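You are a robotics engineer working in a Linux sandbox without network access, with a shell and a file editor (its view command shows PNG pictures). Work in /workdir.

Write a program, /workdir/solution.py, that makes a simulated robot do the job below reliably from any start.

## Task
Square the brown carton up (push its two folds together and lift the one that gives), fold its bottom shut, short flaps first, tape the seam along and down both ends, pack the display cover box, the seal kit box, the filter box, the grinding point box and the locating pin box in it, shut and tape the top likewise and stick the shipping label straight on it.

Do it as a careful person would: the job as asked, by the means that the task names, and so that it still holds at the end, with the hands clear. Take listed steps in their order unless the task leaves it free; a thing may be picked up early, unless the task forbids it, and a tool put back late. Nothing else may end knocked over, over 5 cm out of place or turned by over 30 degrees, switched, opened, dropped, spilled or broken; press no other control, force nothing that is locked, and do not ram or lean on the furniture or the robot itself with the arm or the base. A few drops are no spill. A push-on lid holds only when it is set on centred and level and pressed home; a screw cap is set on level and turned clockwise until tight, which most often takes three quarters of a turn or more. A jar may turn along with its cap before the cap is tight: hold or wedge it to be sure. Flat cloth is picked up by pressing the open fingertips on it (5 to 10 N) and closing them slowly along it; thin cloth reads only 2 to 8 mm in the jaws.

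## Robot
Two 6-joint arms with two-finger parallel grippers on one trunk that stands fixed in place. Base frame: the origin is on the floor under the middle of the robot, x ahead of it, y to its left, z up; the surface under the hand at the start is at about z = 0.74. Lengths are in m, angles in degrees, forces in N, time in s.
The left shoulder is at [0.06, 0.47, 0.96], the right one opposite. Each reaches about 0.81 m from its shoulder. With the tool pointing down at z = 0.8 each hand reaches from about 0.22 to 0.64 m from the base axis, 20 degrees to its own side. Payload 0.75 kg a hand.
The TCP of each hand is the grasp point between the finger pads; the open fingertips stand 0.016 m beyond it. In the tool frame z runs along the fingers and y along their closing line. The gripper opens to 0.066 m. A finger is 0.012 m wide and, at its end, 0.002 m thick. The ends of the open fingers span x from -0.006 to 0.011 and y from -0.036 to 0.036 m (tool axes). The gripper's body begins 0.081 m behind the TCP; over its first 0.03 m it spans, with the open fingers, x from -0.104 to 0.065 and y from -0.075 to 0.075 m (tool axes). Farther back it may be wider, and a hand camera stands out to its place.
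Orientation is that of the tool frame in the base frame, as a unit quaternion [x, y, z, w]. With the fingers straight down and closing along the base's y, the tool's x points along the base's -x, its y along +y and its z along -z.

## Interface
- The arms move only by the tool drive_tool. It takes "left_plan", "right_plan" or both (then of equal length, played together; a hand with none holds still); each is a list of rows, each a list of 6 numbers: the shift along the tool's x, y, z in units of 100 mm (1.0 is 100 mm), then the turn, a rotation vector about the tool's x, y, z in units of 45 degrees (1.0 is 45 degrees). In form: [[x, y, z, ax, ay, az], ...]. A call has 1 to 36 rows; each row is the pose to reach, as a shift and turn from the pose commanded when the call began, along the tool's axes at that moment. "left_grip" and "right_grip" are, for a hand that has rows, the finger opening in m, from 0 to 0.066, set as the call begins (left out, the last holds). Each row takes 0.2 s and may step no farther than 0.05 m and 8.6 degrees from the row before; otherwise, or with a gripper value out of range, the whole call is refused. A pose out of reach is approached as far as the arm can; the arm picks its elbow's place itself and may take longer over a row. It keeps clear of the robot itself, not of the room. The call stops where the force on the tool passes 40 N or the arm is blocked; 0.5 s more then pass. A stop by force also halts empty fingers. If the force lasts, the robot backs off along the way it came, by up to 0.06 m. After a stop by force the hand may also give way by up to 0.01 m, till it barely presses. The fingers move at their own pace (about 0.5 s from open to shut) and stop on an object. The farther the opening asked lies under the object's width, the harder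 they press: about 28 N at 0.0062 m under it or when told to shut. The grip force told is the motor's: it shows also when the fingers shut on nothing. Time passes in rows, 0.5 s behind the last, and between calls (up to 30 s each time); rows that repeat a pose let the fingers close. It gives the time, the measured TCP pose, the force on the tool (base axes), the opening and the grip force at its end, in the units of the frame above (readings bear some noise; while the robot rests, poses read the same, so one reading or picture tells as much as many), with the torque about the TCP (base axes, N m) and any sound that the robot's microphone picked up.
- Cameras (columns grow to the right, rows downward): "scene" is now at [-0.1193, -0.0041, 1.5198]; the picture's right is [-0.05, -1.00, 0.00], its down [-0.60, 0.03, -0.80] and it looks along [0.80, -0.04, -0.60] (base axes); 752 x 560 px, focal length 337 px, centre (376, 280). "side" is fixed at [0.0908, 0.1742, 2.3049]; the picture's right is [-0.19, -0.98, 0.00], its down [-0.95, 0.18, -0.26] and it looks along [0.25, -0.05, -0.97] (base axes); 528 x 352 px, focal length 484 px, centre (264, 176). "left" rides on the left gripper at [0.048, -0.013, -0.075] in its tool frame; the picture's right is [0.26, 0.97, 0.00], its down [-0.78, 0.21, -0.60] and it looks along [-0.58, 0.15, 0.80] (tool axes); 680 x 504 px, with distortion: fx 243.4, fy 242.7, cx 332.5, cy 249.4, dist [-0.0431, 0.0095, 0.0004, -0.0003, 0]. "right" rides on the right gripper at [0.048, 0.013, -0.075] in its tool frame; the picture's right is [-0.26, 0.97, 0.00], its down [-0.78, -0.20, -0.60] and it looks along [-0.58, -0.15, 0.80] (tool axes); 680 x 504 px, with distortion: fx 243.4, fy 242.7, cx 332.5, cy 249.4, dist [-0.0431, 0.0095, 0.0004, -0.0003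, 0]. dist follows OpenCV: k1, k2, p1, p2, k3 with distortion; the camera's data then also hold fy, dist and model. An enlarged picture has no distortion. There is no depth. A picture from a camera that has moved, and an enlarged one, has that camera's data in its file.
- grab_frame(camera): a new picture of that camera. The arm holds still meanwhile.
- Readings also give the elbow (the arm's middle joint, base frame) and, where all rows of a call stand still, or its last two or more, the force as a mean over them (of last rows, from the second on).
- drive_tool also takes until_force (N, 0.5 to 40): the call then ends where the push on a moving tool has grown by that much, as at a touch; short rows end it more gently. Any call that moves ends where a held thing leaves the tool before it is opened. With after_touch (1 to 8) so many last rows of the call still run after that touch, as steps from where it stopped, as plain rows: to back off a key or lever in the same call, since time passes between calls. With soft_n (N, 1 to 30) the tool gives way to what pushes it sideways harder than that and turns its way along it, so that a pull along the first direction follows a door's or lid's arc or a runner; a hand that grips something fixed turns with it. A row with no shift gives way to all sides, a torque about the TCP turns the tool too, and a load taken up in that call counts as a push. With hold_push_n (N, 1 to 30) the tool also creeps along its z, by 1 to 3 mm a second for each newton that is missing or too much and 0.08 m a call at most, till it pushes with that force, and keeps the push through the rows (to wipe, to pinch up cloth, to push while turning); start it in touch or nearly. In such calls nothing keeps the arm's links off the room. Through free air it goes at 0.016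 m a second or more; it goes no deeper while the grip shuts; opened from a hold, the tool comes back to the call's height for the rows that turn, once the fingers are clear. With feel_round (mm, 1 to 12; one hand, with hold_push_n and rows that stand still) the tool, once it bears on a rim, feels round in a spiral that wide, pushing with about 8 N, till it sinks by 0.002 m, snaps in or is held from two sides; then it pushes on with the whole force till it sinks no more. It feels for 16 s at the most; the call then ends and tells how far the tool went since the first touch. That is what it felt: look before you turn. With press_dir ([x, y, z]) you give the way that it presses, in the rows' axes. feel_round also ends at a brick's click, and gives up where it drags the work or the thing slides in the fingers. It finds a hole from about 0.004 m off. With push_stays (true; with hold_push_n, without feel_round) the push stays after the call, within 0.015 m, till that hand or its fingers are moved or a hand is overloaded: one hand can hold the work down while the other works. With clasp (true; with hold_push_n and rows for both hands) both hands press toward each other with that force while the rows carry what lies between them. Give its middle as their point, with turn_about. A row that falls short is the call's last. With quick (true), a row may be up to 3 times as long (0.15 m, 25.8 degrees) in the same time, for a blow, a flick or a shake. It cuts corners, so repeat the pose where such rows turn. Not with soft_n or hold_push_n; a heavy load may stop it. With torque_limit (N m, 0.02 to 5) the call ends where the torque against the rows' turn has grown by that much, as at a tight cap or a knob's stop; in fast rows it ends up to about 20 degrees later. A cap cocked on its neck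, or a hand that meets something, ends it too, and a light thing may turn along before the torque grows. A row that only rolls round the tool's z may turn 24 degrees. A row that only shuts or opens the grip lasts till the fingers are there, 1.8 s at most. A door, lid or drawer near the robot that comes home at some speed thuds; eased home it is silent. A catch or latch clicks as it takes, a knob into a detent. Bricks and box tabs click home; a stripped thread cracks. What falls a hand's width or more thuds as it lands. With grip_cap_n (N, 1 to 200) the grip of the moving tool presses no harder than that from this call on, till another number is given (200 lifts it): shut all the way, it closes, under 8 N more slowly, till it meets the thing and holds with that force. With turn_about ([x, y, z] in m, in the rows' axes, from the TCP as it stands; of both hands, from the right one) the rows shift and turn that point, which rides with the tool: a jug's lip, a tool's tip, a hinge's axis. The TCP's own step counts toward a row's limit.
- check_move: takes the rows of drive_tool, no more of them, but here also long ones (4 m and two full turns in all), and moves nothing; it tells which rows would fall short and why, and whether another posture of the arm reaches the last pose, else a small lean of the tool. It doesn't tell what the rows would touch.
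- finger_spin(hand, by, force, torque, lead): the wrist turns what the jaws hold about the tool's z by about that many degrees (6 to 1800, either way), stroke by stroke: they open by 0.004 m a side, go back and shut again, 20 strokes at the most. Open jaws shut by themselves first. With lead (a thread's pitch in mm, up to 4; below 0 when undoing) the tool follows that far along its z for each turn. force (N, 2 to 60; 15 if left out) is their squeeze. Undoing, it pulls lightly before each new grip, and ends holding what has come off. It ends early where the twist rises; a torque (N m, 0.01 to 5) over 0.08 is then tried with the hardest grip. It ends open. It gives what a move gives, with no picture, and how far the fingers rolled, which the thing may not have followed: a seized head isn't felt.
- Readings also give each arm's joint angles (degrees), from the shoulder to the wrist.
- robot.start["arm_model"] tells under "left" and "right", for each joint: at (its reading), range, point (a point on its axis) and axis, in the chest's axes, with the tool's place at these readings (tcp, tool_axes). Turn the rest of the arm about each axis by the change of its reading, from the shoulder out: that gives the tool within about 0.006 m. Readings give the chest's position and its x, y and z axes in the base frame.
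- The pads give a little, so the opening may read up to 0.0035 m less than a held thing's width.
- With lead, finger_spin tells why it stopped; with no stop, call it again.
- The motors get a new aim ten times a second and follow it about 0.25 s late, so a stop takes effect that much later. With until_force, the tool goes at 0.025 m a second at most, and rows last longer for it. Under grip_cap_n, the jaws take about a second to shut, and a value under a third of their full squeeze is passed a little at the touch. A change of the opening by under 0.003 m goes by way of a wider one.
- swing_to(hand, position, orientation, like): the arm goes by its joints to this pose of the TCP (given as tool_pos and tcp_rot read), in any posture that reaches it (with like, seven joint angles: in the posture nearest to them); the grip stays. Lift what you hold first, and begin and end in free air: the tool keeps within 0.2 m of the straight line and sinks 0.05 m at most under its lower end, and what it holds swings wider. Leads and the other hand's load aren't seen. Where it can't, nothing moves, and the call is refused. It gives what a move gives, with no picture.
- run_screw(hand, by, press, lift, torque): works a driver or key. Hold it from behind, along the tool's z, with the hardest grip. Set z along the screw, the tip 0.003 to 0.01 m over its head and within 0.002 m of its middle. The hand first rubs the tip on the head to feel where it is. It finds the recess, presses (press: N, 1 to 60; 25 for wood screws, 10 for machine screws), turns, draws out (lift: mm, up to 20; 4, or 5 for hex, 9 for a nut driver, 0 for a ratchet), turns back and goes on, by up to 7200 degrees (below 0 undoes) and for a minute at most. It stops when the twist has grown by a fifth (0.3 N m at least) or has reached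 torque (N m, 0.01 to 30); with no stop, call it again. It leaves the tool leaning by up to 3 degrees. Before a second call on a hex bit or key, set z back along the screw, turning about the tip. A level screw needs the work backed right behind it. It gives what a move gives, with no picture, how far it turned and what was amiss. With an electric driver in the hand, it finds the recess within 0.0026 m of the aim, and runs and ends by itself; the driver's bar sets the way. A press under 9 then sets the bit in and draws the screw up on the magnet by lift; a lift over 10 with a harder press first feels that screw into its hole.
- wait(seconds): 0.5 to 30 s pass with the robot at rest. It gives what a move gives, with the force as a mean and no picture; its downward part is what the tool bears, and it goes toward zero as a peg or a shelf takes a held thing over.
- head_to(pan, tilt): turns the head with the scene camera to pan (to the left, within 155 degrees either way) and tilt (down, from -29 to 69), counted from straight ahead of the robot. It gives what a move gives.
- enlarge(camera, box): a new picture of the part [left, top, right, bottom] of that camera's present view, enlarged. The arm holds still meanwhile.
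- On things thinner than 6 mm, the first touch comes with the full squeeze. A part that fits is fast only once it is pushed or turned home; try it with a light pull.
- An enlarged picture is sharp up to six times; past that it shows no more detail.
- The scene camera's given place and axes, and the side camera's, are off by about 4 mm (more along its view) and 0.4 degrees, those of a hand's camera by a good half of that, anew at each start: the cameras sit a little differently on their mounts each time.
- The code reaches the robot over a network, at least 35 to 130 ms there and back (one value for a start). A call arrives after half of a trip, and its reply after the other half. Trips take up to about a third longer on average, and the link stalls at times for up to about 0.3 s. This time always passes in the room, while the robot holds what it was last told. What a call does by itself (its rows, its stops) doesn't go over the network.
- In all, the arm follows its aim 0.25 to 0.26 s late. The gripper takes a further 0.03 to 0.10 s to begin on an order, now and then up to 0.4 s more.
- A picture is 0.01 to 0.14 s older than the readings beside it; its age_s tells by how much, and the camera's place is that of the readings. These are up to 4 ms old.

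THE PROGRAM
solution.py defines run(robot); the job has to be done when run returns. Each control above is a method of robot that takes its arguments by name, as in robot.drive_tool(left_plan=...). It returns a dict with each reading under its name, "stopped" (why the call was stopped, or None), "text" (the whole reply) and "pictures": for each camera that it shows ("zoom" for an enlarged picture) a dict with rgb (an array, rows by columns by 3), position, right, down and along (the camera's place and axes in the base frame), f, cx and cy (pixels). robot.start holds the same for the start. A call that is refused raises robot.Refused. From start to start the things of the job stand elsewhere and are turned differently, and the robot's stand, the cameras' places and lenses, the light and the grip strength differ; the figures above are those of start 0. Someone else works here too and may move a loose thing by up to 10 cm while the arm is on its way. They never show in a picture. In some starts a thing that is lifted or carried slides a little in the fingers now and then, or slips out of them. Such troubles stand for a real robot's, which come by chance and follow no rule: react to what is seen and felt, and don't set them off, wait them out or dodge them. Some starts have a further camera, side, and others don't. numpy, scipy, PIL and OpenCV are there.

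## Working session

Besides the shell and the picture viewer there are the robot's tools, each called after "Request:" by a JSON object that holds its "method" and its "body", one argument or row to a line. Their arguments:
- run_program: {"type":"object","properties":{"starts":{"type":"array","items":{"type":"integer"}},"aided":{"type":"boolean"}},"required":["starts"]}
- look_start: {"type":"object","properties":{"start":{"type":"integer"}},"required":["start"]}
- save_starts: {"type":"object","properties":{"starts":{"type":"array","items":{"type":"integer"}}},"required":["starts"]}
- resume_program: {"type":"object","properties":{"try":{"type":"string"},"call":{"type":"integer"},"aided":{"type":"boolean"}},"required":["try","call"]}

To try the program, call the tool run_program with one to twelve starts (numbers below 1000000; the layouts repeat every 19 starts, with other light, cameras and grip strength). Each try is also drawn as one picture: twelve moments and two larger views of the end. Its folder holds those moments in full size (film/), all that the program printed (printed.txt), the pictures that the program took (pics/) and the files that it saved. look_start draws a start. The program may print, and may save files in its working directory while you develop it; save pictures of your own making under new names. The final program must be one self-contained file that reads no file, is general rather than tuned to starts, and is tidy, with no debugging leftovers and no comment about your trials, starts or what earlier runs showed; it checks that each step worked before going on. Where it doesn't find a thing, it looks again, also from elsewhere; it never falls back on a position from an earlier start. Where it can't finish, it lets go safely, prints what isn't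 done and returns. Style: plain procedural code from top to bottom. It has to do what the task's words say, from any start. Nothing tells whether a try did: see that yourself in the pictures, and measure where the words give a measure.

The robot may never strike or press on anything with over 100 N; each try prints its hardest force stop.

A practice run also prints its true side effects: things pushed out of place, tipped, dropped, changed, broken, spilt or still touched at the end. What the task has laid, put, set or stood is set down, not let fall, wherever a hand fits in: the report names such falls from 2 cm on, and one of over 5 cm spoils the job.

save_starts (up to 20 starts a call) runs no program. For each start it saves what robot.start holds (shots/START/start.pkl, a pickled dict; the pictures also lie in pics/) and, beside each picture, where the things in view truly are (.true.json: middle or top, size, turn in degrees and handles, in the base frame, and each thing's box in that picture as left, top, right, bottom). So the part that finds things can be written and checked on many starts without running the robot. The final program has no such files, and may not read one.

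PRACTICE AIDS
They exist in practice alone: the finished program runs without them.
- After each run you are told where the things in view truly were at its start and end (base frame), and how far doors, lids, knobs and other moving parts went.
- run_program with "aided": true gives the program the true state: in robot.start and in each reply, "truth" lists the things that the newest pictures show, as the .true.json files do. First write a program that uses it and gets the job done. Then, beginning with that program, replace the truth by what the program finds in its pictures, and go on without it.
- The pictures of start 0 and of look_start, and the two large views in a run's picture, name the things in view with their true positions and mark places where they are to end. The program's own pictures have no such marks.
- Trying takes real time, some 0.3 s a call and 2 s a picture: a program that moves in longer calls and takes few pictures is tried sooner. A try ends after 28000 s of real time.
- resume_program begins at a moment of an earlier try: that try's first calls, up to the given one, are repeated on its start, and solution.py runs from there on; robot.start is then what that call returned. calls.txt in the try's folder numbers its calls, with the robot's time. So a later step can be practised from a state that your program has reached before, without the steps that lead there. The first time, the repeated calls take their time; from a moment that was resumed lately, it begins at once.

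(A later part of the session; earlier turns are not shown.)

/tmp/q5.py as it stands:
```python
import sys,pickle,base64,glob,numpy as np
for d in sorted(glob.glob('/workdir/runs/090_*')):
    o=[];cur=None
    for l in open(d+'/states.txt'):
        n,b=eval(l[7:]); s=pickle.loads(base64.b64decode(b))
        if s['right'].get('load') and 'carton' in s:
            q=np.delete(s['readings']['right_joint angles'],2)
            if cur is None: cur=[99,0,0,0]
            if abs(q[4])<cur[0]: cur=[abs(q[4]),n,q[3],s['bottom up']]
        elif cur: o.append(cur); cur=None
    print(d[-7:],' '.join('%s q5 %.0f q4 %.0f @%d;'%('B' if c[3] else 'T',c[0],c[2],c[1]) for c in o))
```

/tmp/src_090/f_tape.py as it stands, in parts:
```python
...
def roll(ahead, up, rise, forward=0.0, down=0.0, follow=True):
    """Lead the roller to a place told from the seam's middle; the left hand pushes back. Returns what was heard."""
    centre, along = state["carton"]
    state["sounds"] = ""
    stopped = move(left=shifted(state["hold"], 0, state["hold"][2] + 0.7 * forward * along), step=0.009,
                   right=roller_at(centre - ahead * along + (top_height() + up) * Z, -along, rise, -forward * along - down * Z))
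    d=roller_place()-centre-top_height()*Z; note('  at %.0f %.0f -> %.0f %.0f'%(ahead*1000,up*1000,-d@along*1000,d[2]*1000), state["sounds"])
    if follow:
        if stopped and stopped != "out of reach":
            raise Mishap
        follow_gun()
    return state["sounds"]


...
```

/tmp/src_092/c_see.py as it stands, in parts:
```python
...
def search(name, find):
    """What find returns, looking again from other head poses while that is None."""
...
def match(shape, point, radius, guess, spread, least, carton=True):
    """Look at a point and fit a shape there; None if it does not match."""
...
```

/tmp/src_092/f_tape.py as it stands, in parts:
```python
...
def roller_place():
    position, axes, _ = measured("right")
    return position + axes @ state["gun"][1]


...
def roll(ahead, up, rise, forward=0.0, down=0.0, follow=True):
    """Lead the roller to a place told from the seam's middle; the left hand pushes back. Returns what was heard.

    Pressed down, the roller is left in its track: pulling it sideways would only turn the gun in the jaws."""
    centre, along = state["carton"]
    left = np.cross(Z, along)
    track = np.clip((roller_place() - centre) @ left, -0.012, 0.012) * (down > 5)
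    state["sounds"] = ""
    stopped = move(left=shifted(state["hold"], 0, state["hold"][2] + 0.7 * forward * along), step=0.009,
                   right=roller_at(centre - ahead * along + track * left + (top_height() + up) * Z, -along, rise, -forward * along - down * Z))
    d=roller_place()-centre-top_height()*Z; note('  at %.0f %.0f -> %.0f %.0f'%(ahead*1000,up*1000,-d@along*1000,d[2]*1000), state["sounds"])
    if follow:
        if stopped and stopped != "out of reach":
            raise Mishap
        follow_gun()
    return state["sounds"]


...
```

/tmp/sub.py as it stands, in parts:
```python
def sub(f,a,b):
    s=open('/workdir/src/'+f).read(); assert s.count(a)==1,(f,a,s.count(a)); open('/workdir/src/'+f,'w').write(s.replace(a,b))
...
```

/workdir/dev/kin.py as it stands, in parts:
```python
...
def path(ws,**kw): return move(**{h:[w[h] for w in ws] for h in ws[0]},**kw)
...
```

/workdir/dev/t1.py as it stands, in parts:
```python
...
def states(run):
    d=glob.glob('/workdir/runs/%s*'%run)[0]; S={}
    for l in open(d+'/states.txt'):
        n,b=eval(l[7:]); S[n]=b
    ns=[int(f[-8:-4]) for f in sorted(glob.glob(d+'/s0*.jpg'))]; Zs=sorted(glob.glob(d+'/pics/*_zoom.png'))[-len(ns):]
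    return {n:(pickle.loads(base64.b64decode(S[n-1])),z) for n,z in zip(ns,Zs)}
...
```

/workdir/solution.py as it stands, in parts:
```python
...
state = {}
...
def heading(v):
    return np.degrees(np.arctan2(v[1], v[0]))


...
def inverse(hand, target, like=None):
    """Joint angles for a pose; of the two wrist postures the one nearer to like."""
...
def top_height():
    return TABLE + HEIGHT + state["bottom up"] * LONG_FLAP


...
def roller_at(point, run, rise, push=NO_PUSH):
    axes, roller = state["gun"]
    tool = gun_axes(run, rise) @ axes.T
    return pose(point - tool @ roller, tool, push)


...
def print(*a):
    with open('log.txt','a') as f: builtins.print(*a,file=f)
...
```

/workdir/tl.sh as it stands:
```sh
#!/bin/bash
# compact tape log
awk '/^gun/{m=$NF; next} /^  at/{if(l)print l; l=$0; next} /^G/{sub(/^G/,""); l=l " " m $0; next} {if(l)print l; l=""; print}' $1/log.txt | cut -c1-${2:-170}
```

```bash
cd /workdir; cat src/a_core.py; cat src/dbg.py; cat mk.sh; wc src/*.py
```

```text
"""Square a flat carton, tape its bottom, pack five boxes, tape its top and label it."""
import cv2
import numpy as np
from scipy import ndimage, optimize
from scipy.spatial.transform import Rotation

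X, Y, Z = np.eye(3)
NO_PUSH = np.zeros(3)
HANDS = ("left", "right")
SIDE = {"left": 1.0, "right": -1.0}
TABLE, HIGH = 0.74, 1.02                # nothing on the table reaches up to HIGH
TIP = np.array([0.005, 0, 0.016])        # the fingertips in the tool frame

state = {}


class Trouble(Exception):
    """A step did not work and the job cannot go on."""


# ---------------------------------------------------------------- geometry

def vec(*values):
    return np.array(values, float)


def unit(v):
    return np.asarray(v, float) / np.linalg.norm(v)


def sin(degrees):
    return np.sin(np.radians(degrees))


def cos(degrees):
    return np.cos(np.radians(degrees))


def heading(v):
    return np.degrees(np.arctan2(v[1], v[0]))


def level(degrees):
    return vec(cos(degrees), sin(degrees), 0)


def wrap(degrees, period=360):
    return (degrees + period / 2) % period - period / 2


def rot(axis, degrees):
    return Rotation.from_rotvec(unit(axis) * np.radians(degrees)).as_matrix()


def angle_between(a, b):
    return np.degrees(Rotation.from_matrix(a.T @ b).magnitude())


def frame(z, y):
    """Tool axes with the fingers along z, closing as nearly along y as can be."""
    z = unit(z)
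    y = unit(y - z * (y @ z))
    return np.column_stack([np.cross(y, z), y, z])


def aim(azimuth, pitch, roll=0.0):
    """Tool axes with the fingers toward an azimuth, pitched below the horizontal."""
    return rot(Z, azimuth) @ rot(Y, pitch) @ rot(X, roll) @ rot(Y, 90)


def pose(position, axes, push=NO_PUSH):
    """A TCP pose, with the force that the hand is to exert there."""
    return np.asarray(position, float), axes, np.asarray(push, float)


def tip_at(point, axes, push=NO_PUSH):
    return pose(point - axes @ TIP, axes, push)


def tip_of(target):
    return target[0] + target[1] @ TIP


def shifted(start, shift, push=NO_PUSH):
    return pose(start[0] + shift, start[1], push)


def turned(start, centre, turn, shift=0.0):
    return pose(centre + shift + turn @ (start[0] - centre), turn @ start[1], turn @ start[2])


def blend(a, b, k):
    turn = Rotation.from_matrix(a[1].T @ b[1]).as_rotvec()
    return a[0] + k * (b[0] - a[0]), a[1] @ Rotation.from_rotvec(k * turn).as_matrix(), a[2] + k * (b[2] - a[2])


# ---------------------------------------------------------------- the arms

SHOULDER = vec(0.06, -0.47, 0.96)
UPPER_ARM, FOREARM, WRIST_TO_TCP = vec(0.0595, 0, 0.3), 0.3, 0.1997
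JOINT_LOW, JOINT_HIGH = vec(-175, -104, 2, -175, -105, -175), vec(175, 70, 178, 175, 126, 175)
STIFFNESS = vec(78, 260, 210, 70, 130, 25)          # N m / rad
SAG, SAG_PER_LEVER = vec(0, -0.3, 0.6, 0, 0, 0), vec(0, -2.65, 0, -2.6, -1.8, 0)
FRICTION, FRICTION_PER_LEVER = vec(0.26, 0, 0.42, 0.19, 0.16, 0.3), vec(0, 1.5, 0, 0, 0, 0)
FLANGE = rot(Y, 90)
REACH = 0.575                                       # shoulder to wrist, elbow still bent


def mirror(hand):
    return np.diag([1.0, -SIDE[hand], 1.0])


def forward(hand, q):
    """TCP position and axes for six joint angles, and each joint's place and axis."""
    m = mirror(hand)
    place, axes, joints = SHOULDER, np.eye(3), []
    links = (0 * X, UPPER_ARM, FOREARM * X, 0 * X, 0 * X, WRIST_TO_TCP * X)
    for axis, angle, link in zip((Z, Y, Y, X, Y, X), q - vec(0, 0, 90, 0, 0, 0), links):
        joints.append((m @ place, -SIDE[hand] * m @ axes @ axis))
        axes = axes @ rot(axis, angle)
        place = place + axes @ link
    return m @ place, m @ axes @ FLANGE @ m, joints


def wrist_reach(hand, target):
    return np.linalg.norm(target[0] - WRIST_TO_TCP * target[1][:, 2] - mirror(hand) @ SHOULDER)


def within_reach(hand, target):
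    """The pose, leaned about its fingertips toward the shoulder as far as the arm needs."""
    tip = tip_of(target)
    axis = np.cross(-target[1][:, 2], mirror(hand) @ SHOULDER - tip)
    for lean in range(60):
        leaned = tip_at(tip, rot(axis, lean) @ target[1], target[2])
        if wrist_reach(hand, leaned) < REACH:
            break
    return leaned


def easy_line(hand, point, line):
    """Of a line's two directions, the one that twists the wrist less."""
    return line if np.cross(Z, point - mirror(hand) @ SHOULDER) @ line > 0 else -line


def inverse(hand, target, like=None):
    """Joint angles for a pose; of the two wrist postures the one nearer to like."""
    m = mirror(hand)
    axes = m @ target[1] @ m
    wrist = m @ target[0] - WRIST_TO_TCP * axes[:, 2] - SHOULDER
    upper = np.linalg.norm(UPPER_ARM)
    span = np.clip(np.linalg.norm(wrist), 0.05, upper + FOREARM - 1e-4)
    rise = np.arctan2(wrist[2], np.hypot(wrist[0], wrist[1]))
    upper_rise = np.degrees(rise + np.arccos((upper ** 2 + span ** 2 - FOREARM ** 2) / (2 * upper * span)))
    fore_rise = np.degrees(rise - np.arccos((FOREARM ** 2 + span ** 2 - upper ** 2) / (2 * FOREARM * span)))
    shoulder = np.degrees(np.arctan2(UPPER_ARM[2], UPPER_ARM[0])) - upper_rise
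    w = (rot(Z, heading(wrist)) @ rot(Y, -fore_rise)).T @ axes @ FLANGE.T
    roll, bend, twist = np.degrees([np.arctan2(w[1, 0], -w[2, 0]), np.arccos(np.clip(w[0, 0], -1, 1)),
                                    np.arctan2(w[0, 1], w[0, 2])])
    postures = vec(roll, bend, twist), wrap(vec(roll + 180, -bend, twist + 180))
    flipped = like is not None and abs(wrap(postures[1] - like[3:])).sum() < abs(wrap(postures[0] - like[3:])).sum()
    return np.r_[heading(wrist), shoulder, 90 - fore_rise - shoulder, postures[int(flipped)]]


def torques(joints, point, force):
    return np.array([np.cross(point - place, force) @ axis for place, axis in joints])


def read_pose(hand):
    readings = state["readings"]
    return pose(readings[hand + "_tool_pos"], Rotation.from_quat(readings[hand + "_tcp_rot"]).as_matrix())


def joint_angles(hand):
    """The readings with the joints' zero errors taken out."""
    like = np.delete(state["readings"][hand + "_joint angles"], 2)
    return inverse(hand, read_pose(hand), like) + state[hand]["zero error"]


def measured(hand):
    return pose(*forward(hand, joint_angles(hand))[:2])


def fingertip(hand):
    return tip_of(measured(hand))


def wanted(hand):
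    return state[hand]["want"]


def opening(hand):
    return state["readings"][hand + "_grip_width"]


def felt(hand):
    return np.array(state["readings"][hand + "_force"])


def call(name, **arguments):
    """Use a control of the robot. A stop also takes the push off a resting hand; its next move puts that back."""
    resting = {hand: read_pose(hand) for hand in HANDS if hand + "_plan" not in arguments and arguments.get("hand") != hand}
    reply = getattr(state["robot"], name)(**arguments)
    for hand in resting if reply.get("stopped") else ():
        state[hand]["command"] = resting[hand]
    state["readings"].update({key: value for key, value in reply.items() if key != "pictures"})
    state["sounds"] += str(reply.get("heard") or "")
    return reply


def wait(seconds):
    call("wait", seconds=seconds)


def forget_command(hand):
    """Take the pose that the hand is in as the commanded one."""
    state[hand].update(want=measured(hand), command=read_pose(hand), goal=joint_angles(hand), way=np.zeros(6), trim=np.zeros(6))


def begin(robot):
    state.update(robot=robot, readings={key: value for key, value in robot.start.items() if key != "pictures"})
    state.update({"camera error": np.zeros(6), "sounds": ""})
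    state["picture size"] = {name: picture["rgb"].shape[1::-1] for name, picture in robot.start["pictures"].items()}
    for hand in HANDS:
        state[hand] = {"load": None, "contact": TIP, "zero error": np.zeros(6), "camera aside": 0.0}
        forget_command(hand)


def command_for(hand, arm, target):
    """The pose to command so that the soft joints come to rest at target; updates arm."""
    q = inverse(hand, target, arm["goal"])
    position, axes, joints = forward(hand, q)
    lever = torques(joints, position, Z)
    goal = q + np.degrees(torques(joints, position + axes @ arm["contact"], target[2]) / STIFFNESS)
    arm["way"] = np.clip(arm["way"] + wrap(goal - arm["goal"]) / 0.15, -1, 1)
    arm["trim"] = arm["trim"] * np.exp(-np.linalg.norm(target[0] - arm["want"][0]) / 0.25)
    q = goal + arm["trim"] - SAG - SAG_PER_LEVER * lever + arm["way"] * (FRICTION + FRICTION_PER_LEVER * abs(lever))
    if arm["load"]:
        weight, centre = arm["load"]
        q = q + np.degrees(torques(joints, position + axes @ centre, weight * Z) / STIFFNESS)
    arm.update(want=target, goal=goal, command=pose(*forward(hand, q - arm["zero error"])[:2]))


def subdivide(paths, step, turn):
    """Cut paths of equal length into rows that are played together."""
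    rows = []
    for i in range(1, len(next(iter(paths.values())))):
        parts = max(max(np.linalg.norm(path[i][0] - path[i - 1][0]) / step,
                        angle_between(path[i][1], path[i - 1][1]) / turn,
                        np.linalg.norm(path[i][2] - path[i - 1][2]) / 6, 1) for path in paths.values())
        for k in np.linspace(0, 1, int(np.ceil(parts - 1e-6)) + 1)[1:]:
            rows.append({hand: blend(path[i - 1], path[i], k) for hand, path in paths.items()})
    return rows


def move(left=None, right=None, step=0.035, turn=7.0, **options):
    """Lead one or both hands through a pose or a list of poses. Returns why it stopped, or None."""
    paths = {hand: [wanted(hand)] + (path if isinstance(path, list) else [path])
             for hand, path in zip(HANDS, (left, right)) if path is not None}
    length = max(map(len, paths.values()))
    paths = {hand: path + path[-1:] * (length - len(path)) for hand, path in paths.items()}
    arms, rows = {hand: state[hand] for hand in paths}, []
    for targets in subdivide(paths, step, turn):
        before, arms = arms, {hand: dict(arm) for hand, arm in arms.items()}
        for hand in arms:
            command_for(hand, arms[hand], targets[hand])
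        commands = subdivide({hand: [before[hand]["command"], arms[hand]["command"]] for hand in arms}, 0.049, 8.5)
        rows += [{hand: dict(arms[hand], command=command[hand]) for hand in arms} for command in commands]
    while rows:
        batch, rows = rows[:36], rows[36:]
        plans = {}
        for hand in paths:
            position, axes, _ = state[hand]["command"]
            plans[hand + "_plan"] = [
                np.r_[axes.T @ (row[hand]["command"][0] - position) / 0.1,
                      Rotation.from_matrix(axes.T @ row[hand]["command"][1]).as_rotvec(degrees=True) / 45].tolist()
                for row in batch]
        reply = call("drive_tool", **plans, **options)
        if reply["stopped"] or "out of reach" in reply["text"]:
            for hand in paths:
                forget_command(hand)
                if not reply["stopped"]:
                    command_for(hand, state[hand], measured(hand))
            return reply["stopped"] or "out of reach"
        state.update(batch[-1])
    return None


def move_both(poses, **options):
    """Like move, for a list of {hand: pose}."""
    return move(**{hand: [each[hand] for each in poses] for hand in poses[0]}, **options)


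def settle(*hands, tolerance=0.002):
    """Take out what is left between the wanted and the measured pose of free hands."""
    off = [hand for hand in hands if np.linalg.norm(measured(hand)[0] - wanted(hand)[0]) > tolerance]
    for hand in off:
        arm = state[hand]
        error = wrap(arm["goal"] - inverse(hand, measured(hand), arm["goal"]))
        arm.update(trim=arm["trim"] + error, way=np.clip(arm["way"] + error / 0.15, -1, 1))
    if off:
        move(**{hand: wanted(hand) for hand in off})


def shift(hand, by, **options):
    return move(**{hand: shifted(wanted(hand), by)}, **options)


def grip(hand, width, **options):
    return move(**{hand: wanted(hand), hand + "_grip": width}, **options)


def swing(hand, target, like=None, detours=2):
    """Go to a pose by the joints; this also makes the commanded pose known exactly."""
    q = inverse(hand, target, like)
    arm = dict(state[hand], goal=q, way=np.sign(q - joint_angles(hand)), trim=np.zeros(6))
    command_for(hand, arm, target)
    try:
        stopped = call("swing_to", hand=hand, position=arm["command"][0].tolist(), like=np.insert(q, 2, 0).tolist(),
                       orientation=Rotation.from_matrix(arm["command"][1]).as_quat().tolist())["stopped"]
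    except state["robot"].Refused as refusal:
        note('REFUSED', refusal, q.round(), target[0])
        if not detours:
            raise Trouble(f"the {hand} arm finds no way")
        halfway = (joint_angles(hand) + q) / 2
        position, axes, _ = forward(hand, halfway)
        swing(hand, within_reach(hand, pose(np.maximum(position, (-1, -1, HIGH)), axes)), halfway, detours - 1)
        return swing(hand, target, like, detours - 1)
    state[hand] = arm
    if stopped:
        forget_command(hand)
    return stopped


def parking(hand):
    return pose(vec(0.36, 0.56 * SIDE[hand], HIGH), frame(-Z, Y))


def park(*hands):
    for hand in hands or HANDS:
        swing(hand, parking(hand))

# ================================================================ DEV
import builtins, pickle, base64, json
np.set_printoptions(precision=4, suppress=True, linewidth=200)
A=vec
def print(*a):
    with open('log.txt','a') as f: builtins.print(*a,file=f)
RESUMES=[]
DEV={'n':0,'truth':None}
def _dump():
    st={k:v for k,v in state.items() if k not in('robot',)}
    st['readings']={k:v for k,v in state['readings'].items() if k not in('truth','text','arm_model')}
    st['readings']={k:v for k,v in st['readings'].items() if 'times' not in k}
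    with open('states.txt','a') as f: f.write('RESUME=(%d,%r)\n'%(DEV['n'],base64.b64encode(pickle.dumps(st)).decode()))
_call=call
def call(name,**kw):
    _dump(); r=_call(name,**kw); DEV['n']+=1
    if r.get('truth') is not None and r.get('pictures'): DEV['truth']=r['truth']
    if r.get('stopped'): print('STOP',DEV['n'],name,r['stopped'])
    if 'out of reach' in r['text'] or 'stopped in row' in r['text']: print('  SHORT',DEV['n'],[l for l in r['text'].split('\n') if 'out of reach' in l or 'stopped in row' in l])
    h=[l for l in r['text'].split('\n') if l.startswith('heard')]
    if h and 'rip' not in h[0]: print('  ',DEV['n'],h[0])
    return r
_begin=begin
def begin(robot):
    _begin(robot); DEV['truth']=robot.start.get('truth')
    if RESUMES:
        ss=[(n,pickle.loads(base64.b64decode(b))) for n,b in RESUMES]
        DEV['n'],st=min(ss,key=lambda s:sum(np.linalg.norm(np.subtract(s[1]['readings'][k],robot.start[k])) for k in('left_tool_pos','right_tool_pos','time')))
        if 'cmd' in st:
            state['readings']={**st['last'],**state['readings']}
            for h in HANDS: state[h]['command']=pose(*st['cmd'][h])
            state['view']=st.get('view')
        else: state.update(st)
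        state['picture size']={'left':(680,504),'right':(680,504),'scene':(752,560)}
def mark(name): _dump(); print('MARK',name,DEV['n'],'t',state['readings']['time'])
def thing(n):
    for t in DEV['truth'] or []:
        if t['name']==n: return t
def dproject(pic,P):
    d=np.asarray(P,float)-pic['position']
    return np.stack([pic['cx']+pic['f']*(d@pic['right'])/(d@pic['along']),pic['cy']+pic['f']*(d@pic['down'])/(d@pic['along'])],-1)
def dzoom(P,rad):
    return look_at(np.asarray(P),rad)
    pic=state['view']; c=dproject(pic,P); h=pic['f']*rad/((np.asarray(P)-pic['position'])@pic['along'])
    H,W=560,752
    box=[max(0,c[0]-h*W/H),max(0,c[1]-h),min(W,c[0]+h*W/H),min(H,c[1]+h)]
    return call('enlarge',camera='scene',box=[int(round(v)) for v in box])['pictures']['zoom']
def cart(tag=''):
    o={}
    for t in DEV['truth'] or []:
        n=t['name']
        if n=='brown carton': o['C']=(t['centre'],t['yaw'],t['tilt'])
        elif n.startswith('brown carton') and 'now' in t: o[''.join(w[0] for w in n.split()[2:]).replace('f','F',1) if n.split()[2]=='front' else ''.join(w[0] for w in n.split()[2:])]=t['now']
    print(tag,' '.join('%s=%s'%kv for kv in sorted(o.items())))
def rep(tag='',hands=HANDS):
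    for h in ([hands] if isinstance(hands,str) else hands):
        p,R,_=measured(h); c,C,_=wanted(h)
        print(tag,h[0],'tip',fingertip(h).round(3),'err',((p-c)*1000).round(),'rot',np.degrees(Rotation.from_matrix(R@C.T).as_rotvec()).round(1),'F',felt(h).round(),'w',opening(h),'q',joint_angles(h).round(0))
def see(t="",C=(0.42,0.0,0.87),r=0.2): rep(t); dzoom(A(*C),r); cart()
def tbox():
    t=thing('brown carton inside'); return A(*t['top'][:2],0.0),-level(t['yaw'])

def gun_true(tag=''):
    g=thing('red tape gun'); p,R,_=measured('right')
    if g is None: print(tag,'no gun'); return
    if 'handles' not in g: print(tag,g); return
    h=A(*g['handles'][0]); d=A(*g['centre'])-h; v=-R[:,1]
    for i in range(3):
        u=unit(d-0.017*v); v=unit(v-u*(u@v))
    G=np.column_stack([u,v,np.cross(u,v)])
    print(tag,'roller',(h+G@ROLLER).round(3),'u',u.round(2),'yaw',g['yaw'],'tilt',g['tilt'],'gam',np.degrees(np.arctan2(-R[:,2]@G[:,2],R[:,2]@u)).round(1),'g',(G.T@(p-h)).round(3),'pry',np.degrees(np.arcsin(-u@R[:,1])).round(1),'w',opening('right'))
    return h,G
def gunframe(t,al):
    u=-(cos(al)*t+sin(al)*Z); w=np.cross(Z,t); return np.column_stack([u,np.cross(w,u),w])
def gun_set(r,G):
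    state['gun']=(r,G); state['right'].update(contact=r,load=(4.5,r+G@(A(0.12,0.005,0)-ROLLER)))
def gun_cal(tag='cal'):
    h,G=gun_true(tag); p,R,_=measured('right'); gun_set(R.T@(h+G@ROLLER-p),R.T@G)
def gun_tool(Pr,t,al,push=NO_PUSH):
    r,G=state['gun']; R=gunframe(t,al)@G.T; return pose(Pr-R@r,R,push)
def tcarton():
    f=thing('brown carton'); l=level(f['yaw']); w=np.cross(Z,l); c=A(*f['centre'])
    o=[A(*t['centre']) for t in DEV['truth'] if t['name'].startswith('brown carton') and 'centre' in t]
    w=w*np.sign(w@(np.mean(o,0)-c)); b=thing('brown carton back wall')
    c=(c+A(*b['centre']))/2 if b else c+0.077*w
    return c*[1,1,0],(l if l[0]<0 else -l)
def glook(tag,C,t,P=None,r=0.19):
    dzoom(roller_place()*0.7+0.3*C+0.04*Z,r); o=gun_true(tag); w=np.cross(Z,t)
    if o: d=o[0]+o[1]@ROLLER-C; print('   s %.3f lat %.3f z %.3f'%(d@t,d@w,d[2]),'al %.0f'%np.degrees(np.arctan2(-o[1][2,0],-o[1][:,0]@t)),'F',felt('right'),'err',((measured('right')[0]-wanted('right')[0])*1000).round())
def roller_read():
    p,R,_=measured('right'); return p+R@state['gun'][0]

def note(*a): print(*a)
SK={'n':0}
def sketch(pic,shape,p):
    im=pic['rgb'].copy(); e,q=shape(np.array([p],float)); P=spread_along(e[0],16); v=in_sight(pic['position'],P,q[0])
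    for u in project(pic,P[v]): cv2.circle(im,(int(u[0]-0.5),int(u[1]-0.5)),1,(0,255,255),-1)
    cv2.putText(im,str(DEV['n']),(5,30),0,1,(255,255,255),2); cv2.imwrite('s%04d.jpg'%DEV['n'],im[:,:,::-1])
def true_gun():
    "handle and axes from the truth: u from centre-handle, w from the tilt"
    g=thing('red tape gun')
    if not g or 'handles' not in g: return None
    h=A(*g['handles'][0]); d=A(*g['centre'])-h; G0=measured('right')[1]@state['gun'][0]
    def res(r):
        G=Rotation.from_rotvec(r,degrees=True).as_matrix()@G0
        return np.r_[(G@A(0.093,0.017,0)-d)/0.0007,(np.degrees(np.arccos(np.clip(G[2,2],-1,1)))-g['tilt'])/0.4,wrap(heading(G[:,0])-g['yaw'])*np.hypot(*G[:2,0])/0.4,r/30]
    r=optimize.least_squares(res,np.zeros(3)).x
    return h,Rotation.from_rotvec(r,degrees=True).as_matrix()@G0
def gstate(tag,top,run):
    def desc(P,G):
        w=np.cross(Z,run); d=P-top
        return '%.0f %.0f %.0f r%.0f y%.0f n%.0f'%(1000*d@run,1000*d@w,1000*d[2],np.degrees(np.arctan2(-G[2,0],-G[:,0]@run)),np.degrees(np.arcsin(G[:,2]@run)),np.degrees(np.arcsin(G[2,2])))
    t=true_gun(); R=measured('right')[1]; G=state['gun'][0]
    print('G',tag,desc(roller_place(),R@G),'|',t and desc(t[0]+t[1]@ROLLER,t[1]),'| tw%.0f dr%.0f'%(np.degrees(np.arctan2(G[0,1],-G[1,1])),np.degrees(np.arctan2(G[2,0],-G[2,2]))))

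def glk():
    C,al=state['carton']; top=C+top_height()*Z; pic=look_at(roller_place()+0.03*Z,0.17); cv2.imwrite('s%04d.jpg'%DEV['n'],pic['rgb'][:,:,::-1]); gstate('*',top,-al)

def glook2():
    C,al=state['carton']; pic=look_at(C+0.82*Z,0.17); cv2.imwrite('s%04d.jpg'%DEV['n'],pic['rgb'][:,:,::-1]); cart('     ')
    t=thing('brown carton inside')
    for n in BOXES:
        b=thing(n)
        if b and t:
            d=A(*b['centre'])-A(*t['top']); a=level(t['yaw']); a=a*np.sign(a[0])
            if np.hypot(*d[:2])<0.14: print('     ',n,'%.0f %.0f z%.0f'%(1000*d@a,1000*d@np.cross(Z,a),1000*(b['centre'][2]-TABLE)),'yaw',wrap(b['yaw']-t['yaw'],90),'tilt',b.get('tilt'))

def lk(tag,hold,hand='left',r=0.12):
    pic=look_at(tip_of(hold)+0.03*hold[1][:,2]+0.02*Z,r); cv2.imwrite('s%04d.jpg'%DEV['n'],pic['rgb'][:,:,::-1]); rep(tag,hand)
    t=thing('shipping label'); print('    L',t and {k:v for k,v in t.items() if k not in('name','box','size')})
    pic=call('grab_frame',camera=hand)['pictures'][hand]; cv2.imwrite('s%04d.jpg'%DEV['n'],pic['rgb'][:,:,::-1])
def lk2(tag):
    C,al=state['carton']; pic=look_at(C+0.85*Z+0.03*np.cross(Z,al),0.13); cv2.imwrite('s%04d.jpg'%DEV['n'],pic['rgb'][:,:,::-1]); rep(tag)
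    t=thing('shipping label')
    if t: d=A(*t['centre'])-C; print('    L %.0f %.0f'%(1000*d@al,1000*d@np.cross(Z,al)),{k:v for k,v in t.items() if k not in('name','box','size')})
# mk.sh [run call]...
cd /workdir
: > /tmp/res.txt
while [ -n "$1" ]; do grep -m1 "^RESUME=($2," /workdir/runs/$1/states.txt | sed 's/^RESUME=\(.*\)$/RESUMES.append(\1)/' >> /tmp/res.txt; shift; shift; done
wc -l < /tmp/res.txt
cat src/[a-z]_*.py src/dbg.py /tmp/res.txt dev/e.py > solution.py; python3 -m py_compile solution.py 2>&1 | cut -c1-200
  340  1620 13244 src/a_core.py
    9    51   391 src/b_dims.py
  477  3098 24792 src/c_see.py
  120   834  6222 src/c_things.py
  116   770  5944 src/d_square.py
  105   667  5062 src/d_turn.py
  136   520  8195 src/dbg.py
   99   575  4483 src/e_flaps.py
  326  1804 14578 src/f_tape.py
  164  1137  8523 src/g_pack.py
   79   468  3634 src/h_label.py
   78   235  2541 src/z_run.py
 2049 11779 97609 total
```

```bash
cd /workdir; python3 - <<'E'
exec(open('/tmp/sub.py').read())
sub('f_tape.py','''Returns what was heard.

    Pressed down, the roller is left in its track: pulling it sideways would only turn the gun in the jaws."""''','''Returns what was heard."""''')
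sub('f_tape.py','''    left = np.cross(Z, along)
    track = np.clip((roller_place() - centre) @ left, -0.012, 0.012) * (down > 5)
''','')
sub('f_tape.py',' + track * left','')
E
diff /tmp/src_090/f_tape.py src/f_tape.py | head -20; python3 /tmp/q5.py; ./tl.sh runs/090_start63 150 | awk '/MARK gun/{n++} n==2' | head -60; cat src/z_run.py
```

```text
265,266c265,270
< def hold_beside_seam():
<     centre, along = state["carton"]
---
> def change_hold(hold):
>     state["hold"] = hold
>     move(left=[shifted(measured("left"), 0.04 * Z), shifted(hold, 0.04 * Z), shifted(hold, 0), hold], step=0.025)
> 
> 
> def beside_seam(centre, along):
268,270c272
<     axes, point = aim(heading(-left), 35), centre + top_height() * Z + 0.03 * along + 0.058 * left
<     state["hold"] = tip_at(point, axes, -18 * Z)
<     move(left=[shifted(measured("left"), 0.04 * Z), tip_at(point + 0.04 * Z, axes), tip_at(point, axes), state["hold"]], step=0.025)
---
>     return tip_at(centre + top_height() * Z + 0.03 * along + 0.058 * left, aim(heading(-left), 35), -18 * Z)
284c286
<         return cv2.remap(light, pixels, None, cv2.INTER_LINEAR, borderMode=cv2.BORDER_REPLICATE)[0] @ np.array([(2, -1.5, 0), (1, 0, 0)]).T
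---
>         return cv2.remap(light, pixels, None, cv2.INTER_LINEAR, borderMode=cv2.BORDER_REPLICATE)[0] @ np.array([(2, -1.5, 0), (1, 0, 0), (0, 0, 0.7)]).T
start57 B q5 37 q4 -14 @216; T q5 30 q4 -13 @457;
start58 B q5 32 q4 -100 @224; T q5 26 q4 -12 @442;
start59 B q5 32 q4 -89 @227; T q5 19 q4 -28 @439;
start60 B q5 42 q4 -74 @226; T q5 24 q4 -106 @473;
start61 B q5 28 q4 -23 @201; B q5 32 q4 -15 @302; B q5 19 q4 -44 @429; B q5 22 q4 -65 @524;
start62 B q5 46 q4 -82 @232; T q5 16 q4 -15 @442;
start63 B q5 17 q4 -31 @198; T q5 2 q4 -28 @449; T q5 30 q4 10 @516; T q5 17 q4 5 @578; T q5 16 q4 -41 @643;
start64 B q5 30 q4 -53 @228; T q5 15 q4 -6 @435;
start65 B q5 35 q4 -4 @154; T q5 20 q4 -11 @548;
start66 
start69 B q5 36 q4 -7 @195; T q5 17 q4 -7 @446;
start74 
MARK gun 406 t 578.9
 0.39 h -157 -3 20 r87 y-1 n-3 | None | tw-2 dr46 0.43 s -154 -5 23 r88 y2 n-4 | None | tw0 dr47
  at -145 -27 -> -146 -27  0.4 h -146 -0 -27 r90 y0 n-3 | None | tw0 dr47
  at -126 -27 -> -107 -26 rip 0.4 h -130 -5 -31 r85 y-3 n-1 | None | tw-6 dr46
  at -126 -27 -> -113 -27  0.38 h -134 10 -29 r86 y-9 n2 | None | tw-16 dr42
  at -126 -34 -> -129 -33  0.38 h -132 3 -34 r89 y-1 n-1 | None | tw-18 dr41
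  at -126 -40 -> -132 -37  0.38 h -132 1 -38 r89 y-0 n-2 | None | tw-18 dr41
  at -126 -46 -> -132 -41 rip 0.38 h -132 -1 -41 r89 y0 n-2 | None | tw-18 dr41
  at -126 -27 -> -131 -25 rip
  at -126 -5 -> -131 -5 rip 0.38 h -131 1 -5 r90 y0 n-2 | None | tw-18 dr40
  at -126 -2 -> -128 6  0.38 h -127 -3 6 r88 y-0 n-3 | None | tw-18 dr40
  at -126 13 -> -116 15 rip 0.38 h -83 -8 23 r99 y9 n-1 | None | tw-5 dr41
match [  0.3846   0.0086 -22.5069   3.7131  90.099   90.0558  90.2695  89.1504] 0.271
  at -95 16 -> -85 18  0.38 h -85 -0 18 r89 y-1 n-2 | None | tw-5 dr40 0.41 s -82 -0 19 r90 y-1 n-2 | None | tw-4 dr40
  at -90 12 -> -80 11 rip 0.37 h -66 11 15 r89 y3 n2 | None | tw0 dr36
  at -70 12 -> -62 16 rip 0.38 h -61 11 16 r76 y2 n2 | None | tw1 dr31
  at -45 12 -> -39 15 rip 0.38 h -43 10 16 r74 y-0 n2 | None | tw-0 dr27
match [  0.3867   0.0081 -22.6669   2.4367  90.0186  90.0564  90.3366  89.0115] 0.303
 
MARK aside 441 t 616.3
  at -15 12 -> -10 14 rip
  at 15 12 -> 19 14 rip
  at 40 12 -> 45 14 rip
  at 65 12 -> 73 13 rip 0.39 h 71 10 14 r75 y0 n1 | None | tw-1 dr24
  SHORT 447 ["right hand out of reach, approached as far as the arm can: row 3 (row 3: the arm can't take that pose from this posture; short by 0.007 
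  at 90 12 -> 80 14  0.38 h 81 8 14 r75 y-0 n-0 | None | tw-1 dr24
  SHORT 449 ["right hand out of reach, approached as far as the arm can: row 1 (row 1: the arm can't take that pose from this posture; short by 0.016 
  at 90 12 -> 82 14  0.39 h 82 8 14 r75 y-0 n-0 | None | tw-1 dr24
STOP 451 drive_tool stopped in row 6 (left hand): the force on the tool passed its limit at 41 N (the readings are from after the stop); the commanded
  SHORT 451 ['stopped in row 6 (left hand): the force on the tool passed its limit at 41 N (the readings are from after the stop); the commanded pose 
  at 90 12 -> 87 16 rip
  at 87 16 -> 86 19 
   453 heard: snap
  at 87 177 -> 84 192 snap
STRIP FAILED
match [  0.3863   0.0078 -22.5583   2.3922  90.0587  90.0201  89.6426  89.8615] 0.278
TAPED False
MARK taped 455 t 636.1
match [-0.0024  0.0017  0.      0.      0.      5.65  ] 0.452
match [-0.0023  0.0016  0.      0.      0.      5.5545] 0.45
hub off [0.008 0.125]


# ---------------------------------------------------------------- the job

def shut_short_flaps(tilts, long_flaps):
    for _ in range(3):
        fold_short_flaps(*state["carton"], top_height(), tilts)
        park()
        if min(find_carton((85, 85, long_flaps, long_flaps))[:2]) > 68:
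            return
    raise Trouble("the short flaps do not stay down")


def shut_long_flaps(start):
    place = state["carton"]
    for _ in range(3):
        if fold_long_flaps(*state["carton"], top_height(), start) and match_carton(SHUT, 2):
            return
        move_both([raised({hand: measured(hand) for hand in HANDS}, 0.09)])
        park()
        if abs(find_carton((85, 85, 20, 10), leeway=45)[3]) < 12:
            turn_by_flap(*place)
    raise Trouble("the long flaps do not go down")


def shut_bottom():
    stand_bottom_up(); mark('stood')
    shut_short_flaps((45, 45), 0); mark('short')
    turn_by_flap(work_place(-0.03), level(WORK_HEADING))
    find_carton((85, 85, 0, 0))
    shut_long_flaps(0)


def pack():
    turn_over(work_place(0.01), level(WORK_HEADING)); mark('over')
    spread_long_flaps(*state["carton"])
    park()
    if max(find_carton((0, 0, SPREAD, SPREAD))[2:]) > SPREAD + 20:
        raise Trouble("the long flaps do not stay open")
    mark('spread')
    pack_boxes()


def shut_top():
    find_carton((0, 0, SPREAD, SPREAD))
    shut_short_flaps((35, 15), SPREAD); mark('short')
    shut_long_flaps(SPREAD)


def let_go():
    """Lay the gun down if it is held, and take the hands out of the way."""
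    if state["right"]["load"] and holds_gun():
        shift("right", 0.08 * Z)
        put_gun_back()
    for hand in HANDS:
        state[hand].update(contact=TIP, load=None)
        forget_command(hand)
        move(**{hand: over(hand, wanted(hand), 1.0)})
    park()


STEPS = (("finding the things", get_ready), ("squaring up", square_up), ("shutting the bottom", shut_bottom),
         ("taping the bottom", tape_seam), ("packing", pack), ("shutting the top", shut_top),
         ("taping the top", tape_seam), ("labelling", stick_label))


def run(robot):
    begin(robot)
    for done, (name, step) in enumerate(STEPS):
        try:
            step(); mark(name); cart()
        except (Trouble, robot.Refused) as trouble:
            print(f"Stopped: {trouble}. Not done: {', '.join(name for name, _ in STEPS[done:])}.")
            try:
                let_go()
            except (Trouble, robot.Refused):
                print("The hands could not be taken away.")
            return
```

```bash
cd /workdir; ./mk.sh; cat > /tmp/sing.py <<'E'
import sys,pickle,base64,glob,numpy as np
sys.path.insert(0,'/workdir')
import solution as S
from solution import state
import builtins
def load(run,n):
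    for l in open('/workdir/runs/%s/states.txt'%run):
        k,b=eval(l[7:])
        if k==n: state.update(pickle.loads(base64.b64decode(b))); return
for run,n in (('090_start63',446),('090_start64',434),('090_start62',441)):
    load(run,n); c,al=state['carton']; G=state['gun'][0]
    print(run,c.round(3),S.heading(al),'droop',np.degrees(np.arctan2(G[2,0],-G[2,2])).round())
    for lean in (2,-4,8):
      S.GUN_LEAN=lean
      for rise in (85,75,65,55,45,30):
        o=[]
        for ahead in (-0.045,0.015,0.04,0.065,0.09,0.126):
            q=S.inverse('right',S.roller_at(c-ahead*al+(S.top_height()+0.012)*S.Z,-al,rise)); o.append('%4.0f/%3.0f'%(q[3],q[4]))
        print(' lean',lean,'rise',rise,' '.join(o))
E
python3 /tmp/sing.py
```

```text
0
090_start63 [0.387 0.008 0.   ] -21.854612291263336 droop 24.0
 lean 2 rise 85   78/ 25   83/ 18   85/ 15   87/ 12   90/  8   98/  4
 lean 2 rise 75   83/ 16   90/  8   95/  5  117/  2 -114/  2  -95/  7
 lean 2 rise 65  110/  7 -151/  4 -122/  6 -109/  9 -103/ 12  -96/ 17
 lean 2 rise 55 -157/  8 -123/ 14 -115/ 17 -109/ 19 -104/ 22  -98/ 27
 lean 2 rise 45 -138/ 18 -121/ 24 -115/ 27 -110/ 29 -106/ 32 -101/ 36
 lean 2 rise 30 -134/ 34 -122/ 39 -118/ 41 -113/ 43 -110/ 45 -104/ 47
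 lean -4 rise 85   54/ 27   50/ 20   46/ 18   40/ 15   32/ 13   13/ 11
 lean -4 rise 75   43/ 17   25/ 12   11/ 11   -6/ 10  -22/ 11  -39/ 13
 lean -4 rise 65   12/  8  -38/  9  -50/ 11  -57/ 14  -62/ 17  -65/ 21
 lean -4 rise 55  -76/  9  -80/ 16  -80/ 19  -80/ 22  -79/ 25  -77/ 30
 lean -4 rise 45 -104/ 18  -96/ 26  -93/ 28  -91/ 31  -88/ 34  -85/ 38
 lean -4 rise 30 -116/ 34 -107/ 40 -103/ 42 -100/ 44  -97/ 47  -93/ 50
 lean 8 rise 85  101/ 29  113/ 23  119/ 20  128/ 17  138/ 15  159/ 13
 lean 8 rise 75  113/ 22  132/ 16  144/ 14  160/ 13  178/ 12 -157/ 13
 lean 8 rise 65  137/ 17  170/ 14 -175/ 14 -159/ 15 -146/ 16 -131/ 19
 lean 8 rise 55  171/ 17 -159/ 19 -149/ 20 -139/ 22 -131/ 24 -122/ 27
 lean 8 rise 45 -166/ 24 -145/ 27 -138/ 29 -131/ 31 -125/ 33 -118/ 36
 lean 8 rise 30 -152/ 37 -138/ 40 -133/ 42 -128/ 43 -123/ 45 -117/ 47
090_start64 [0.386 0.004 0.   ] -20.80198290179265 droop 36.0
 lean 2 rise 85   36/ 28   27/ 22   20/ 20   13/ 19    4/ 18   -9/ 18
 lean 2 rise 75   17/ 18   -6/ 16  -16/ 17  -25/ 18  -33/ 19  -42/ 23
 lean 2 rise 65  -26/ 13  -49/ 17  -54/ 20  -57/ 23  -60/ 26  -62/ 30
 lean 2 rise 55  -74/ 17  -76/ 25  -76/ 28  -75/ 31  -75/ 34  -73/ 39
 lean 2 rise 45  -96/ 27  -91/ 34  -88/ 37  -86/ 40  -84/ 43  -82/ 47
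 lean 2 rise 30 -111/ 43 -102/ 48  -99/ 51  -97/ 53  -94/ 55  -90/ 59
 lean -4 rise 85   21/ 36   14/ 32    9/ 31    5/ 30   -0/ 29   -8/ 30
 lean -4 rise 75    3/ 28  -10/ 28  -15/ 28  -20/ 29  -25/ 30  -31/ 32
 lean -4 rise 65  -24/ 24  -37/ 28  -41/ 30  -44/ 32  -46/ 34  -49/ 38
 lean -4 rise 55  -55/ 26  -60/ 32  -61/ 35  -61/ 38  -62/ 41  -62/ 45
 lean -4 rise 45  -78/ 32  -76/ 39  -75/ 42  -74/ 45  -73/ 48  -71/ 52
 lean -4 rise 30  -97/ 45  -92/ 52  -89/ 54  -87/ 57  -85/ 59  -82/ 63
 lean 8 rise 85   60/ 23   55/ 15   50/ 12   40/ 10   22/  8  -16/  7
 lean 8 rise 75   54/ 12   17/  6  -18/  5  -45/  7  -59/ 10  -67/ 15
 lean 8 rise 65  -42/  2  -84/  9  -84/ 13  -84/ 16  -83/ 20  -82/ 25
 lean 8 rise 55 -115/ 13 -102/ 20  -98/ 24  -95/ 27  -93/ 30  -89/ 35
 lean 8 rise 45 -121/ 25 -109/ 31 -105/ 34 -101/ 37  -98/ 40  -94/ 44
 lean 8 rise 30 -125/ 42 -115/ 47 -111/ 49 -108/ 51 -104/ 53 -100/ 56
090_start62 [0.377 0.008 0.   ] -22.074646796072447 droop 35.0
 lean 2 rise 85   38/ 26   27/ 20   20/ 19   12/ 17    2/ 17  -13/ 17
 lean 2 rise 75   17/ 17   -8/ 15  -19/ 16  -29/ 17  -37/ 19  -44/ 23
 lean 2 rise 65  -30/ 13  -51/ 18  -56/ 20  -59/ 23  -61/ 26  -62/ 31
 lean 2 rise 55  -75/ 18  -76/ 25  -76/ 29  -75/ 32  -74/ 35  -73/ 39
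 lean 2 rise 45  -95/ 27  -89/ 35  -87/ 38  -85/ 41  -83/ 43  -80/ 48
 lean 2 rise 30 -109/ 43 -101/ 48  -98/ 51  -95/ 53  -92/ 55  -89/ 59
 lean -4 rise 85   23/ 34   14/ 30    9/ 29    4/ 28   -1/ 28   -9/ 28
 lean -4 rise 75    3/ 27  -11/ 27  -16/ 27  -22/ 28  -26/ 29  -32/ 32
 lean -4 rise 65  -26/ 24  -38/ 27  -42/ 30  -44/ 32  -47/ 34  -49/ 38
 lean -4 rise 55  -56/ 26  -60/ 33  -61/ 35  -61/ 38  -61/ 41  -61/ 45
 lean -4 rise 45  -77/ 33  -75/ 40  -74/ 43  -73/ 46  -72/ 49  -70/ 53
 lean -4 rise 30  -96/ 46  -90/ 52  -88/ 54  -85/ 57  -83/ 59  -81/ 63
 lean 8 rise 85   64/ 21   59/ 14   53/ 11   41/  8   17/  6  -30/  6
 lean 8 rise 75   58/ 10   10/  4  -34/  5  -56/  7  -66/ 11  -71/ 15
 lean 8 rise 65  -77/  2  -88/ 10  -87/ 14  -86/ 17  -84/ 21  -82/ 26
 lean 8 rise 55 -114/ 13 -101/ 21  -98/ 25  -95/ 28  -92/ 31  -88/ 35
 lean 8 rise 45 -119/ 25 -107/ 32 -104/ 35 -100/ 38  -97/ 40  -93/ 44
 lean 8 rise 30 -123/ 42 -113/ 47 -109/ 49 -106/ 51 -102/ 53  -98/ 56
```

```bash
cd /workdir; for s in 57 58 59 60 62 63 64 65 69; do ./tl.sh runs/090_start$s 200 | python3 -c "
import sys,re
o=[]
for l in sys.stdin:
    if l.startswith('MARK gun'):
        if o: print($s,' '.join(o))
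        o=[]
    m=re.match(r'  at (-90|-70|-45|-15|15|40|65|90|106|116) (\d+) -> (\S+) (\S+) ?(rip|snap)?',l)
    if m:
        g=re.search(r' h (\S+) (\S+) (\S+) r(\S+) y(\S+) n(\S+) .* dr(\S+)',l)
        o.append(m[1]+{'rip':'R','snap':'S',None:''}[m[5]]+(':%s/n%s/d%s'%(g[2],g[6],g[7]) if g else ''))
print($s,' '.join(o))
"; done
```

```text
57 -90R:3/n-1/d45 -70R:6/n-0/d42 -45R:6/n-0/d40 -15R 15R 40R 65R:7/n-0/d39 90R:4/n-1/d38 90R:6/n0/d36 90R:6/n1/d34 106R:5/n1/d34 116:-1/n-4/d33
57 -90R:4/n-1/d46 -70R:5/n-0/d44 -45R:4/n-1/d43 -15R 15R 40R 65R:2/n-2/d43 90R:5/n-1/d41 90:5/n0/d39 90R:6/n0/d37 106R:5/n1/d36 116:-9/n-7/d37
58 -90R:5/n-0/d41 -70R:4/n-1/d40 -45R:5/n-1/d39 -15R 15R 40R 65R:8/n-0/d38 90R:5/n-1/d37 90:5/n-1/d35 90:5/n0/d34 106:1/n-0/d33 116:1/n-4/d32
58 -90R:3/n-0/d44 -70R:4/n-1/d42 -45R:2/n-1/d42 -15R 15R 40R 65R:2/n-2/d42 90R:4/n-2/d42 90:5/n-0/d40 90:6/n0/d38 106:4/n-0/d37 116:-2/n-3/d38
59 -90R:0/n-2/d42 -70R:-0/n-2/d42 -45R:-0/n-2/d41 -15R 15R 40R 65R:3/n-2/d41 90R:2/n-2/d41 90R:1/n-1/d39 90R:-0/n-1/d38 106R:-1/n-1/d38 116:3/n-4/d36
59 -90R:3/n-1/d40 -70R:2/n-1/d39 -45R:2/n-1/d38 -15R 15R 40R 65R:6/n-0/d36 90R:5/n-1/d35 90:4/n-1/d32 90R:4/n0/d30 106R:2/n-0/d29 116:-3/n-6/d28
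60 -90R:-2/n-2/d48 -70:-1/n-2/d48 -45R:-0/n-2/d48 -15R 15R 40R 65R:1/n-2/d49 90R:2/n-2/d49 90R:0/n-2/d47 90R:1/n-1/d47 106R:1/n-1/d46 116:1/n-1/d46
60 -90R:-3/n-2/d44 -70R:1/n-1/d44 -45R:1/n-1/d43 -15R 15R 40R 65R:3/n-1/d43 90R:3/n-1/d42 90:3/n-0/d40 90:3/n-0/d39 106:0/n-1/d39 116:-2/n-6/d37
62 -90R:2/n-1/d46 -70R:1/n-1/d46 -45R:2/n-1/d46 -15R 15R 40R 65R:5/n-1/d46 90:4/n-1/d45 90R:4/n-1/d44 90:5/n0/d42 106:2/n-0/d41 116:1/n-2/d41
62 -90R:6/n0/d39 -70R:7/n0/d36 -45R:5/n-0/d35 -15R 15R 40R 65R:11/n0/d33 90R:8/n-0/d32 90:7/n-0/d28 90:6/n0/d26 106:1/n-0/d26 116:-8/n-6/d27
63 -90R:9/n3/d34 -70R:9/n1/d30 -45:8/n1/d28 -15R 15R 40R 65R:12/n1/d25 90R:6/n-1/d24 90:10/n2/d21 90:9/n2/d19 106R:7/n1/d17 116:-3/n-4/d17
63 -90R:11/n2/d36 -70R:11/n2/d31 -45R:10/n2/d27 -15R 15R 40R 65R:10/n1/d24 90:8/n-0/d24 90:8/n-0/d24 90R
63 -90S:7/n1/d45 -70R:7/n0/d43 -45R:3/n-1/d41
63 -90S:10/n3/d39 -70:10/n1/d36 -45R:9/n1/d33
63 -90R:12/n5/d36 -70R:10/n1/d33 -45:9/n0/d30 -15R 15R 40R 65R:7/n1/d27 90R:6/n0/d25 90:5/n0/d22 90R:6/n2/d21 106R:4/n1/d19 116:-14/n-9/d22
64 -90R:1/n-1/d42 -70R:4/n-1/d40 -45R:3/n-1/d39 -15R 15R 40R 65R:7/n-1/d38 90:5/n-1/d37 90R:5/n-1/d34 90R:4/n-0/d33 106R:-0/n-1/d33 116:1/n-4/d32
64 -90R:5/n0/d41 -70R:6/n-0/d39 -45R:7/n0/d36 -15R 15R 40R 65R:7/n-0/d34 90R:7/n-0/d32 90:9/n0/d28 90R:8/n1/d26 106R:3/n0/d25 116:-1/n-1/d24
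65 -90R:1/n-2/d43 -70R:0/n-2/d43 -45R:1/n-2/d43 -15R 15R 40R 65:4/n-1/d43 90R:5/n-1/d43 90R:3/n-2/d42 90R:4/n-0/d41 106R:3/n-1/d41 116:1/n-3/d41
65 -90R:3/n-1/d38 -70R:3/n-1/d38 -45R:2/n-2/d38 -15R 15R 40R 65R:2/n-2/d38 90R:2/n-2/d39 90:-0/n-2/d38 90:-2/n-1/d38 106:-2/n-2/d38 116:-1/n-6/d37
69 -90R:2/n-1/d41 -70R:2/n-2/d41 -45R:2/n-2/d40 -15R 15R 40R 65R:2/n-1/d39 90R:2/n-2/d39 90:2/n-1/d38 90:2/n-1/d37 106R:1/n-1/d37 116:-1/n-4/d37
69 -90R:7/n2/d39 -70:4/n-1/d37 -45R:3/n-1/d36 -15R 15R 40R 65R:3/n-2/d36 90R:7/n-1/d35 90:7/n0/d32 90:8/n1/d29 106:3/n0/d28 116:-5/n-5/d30
```

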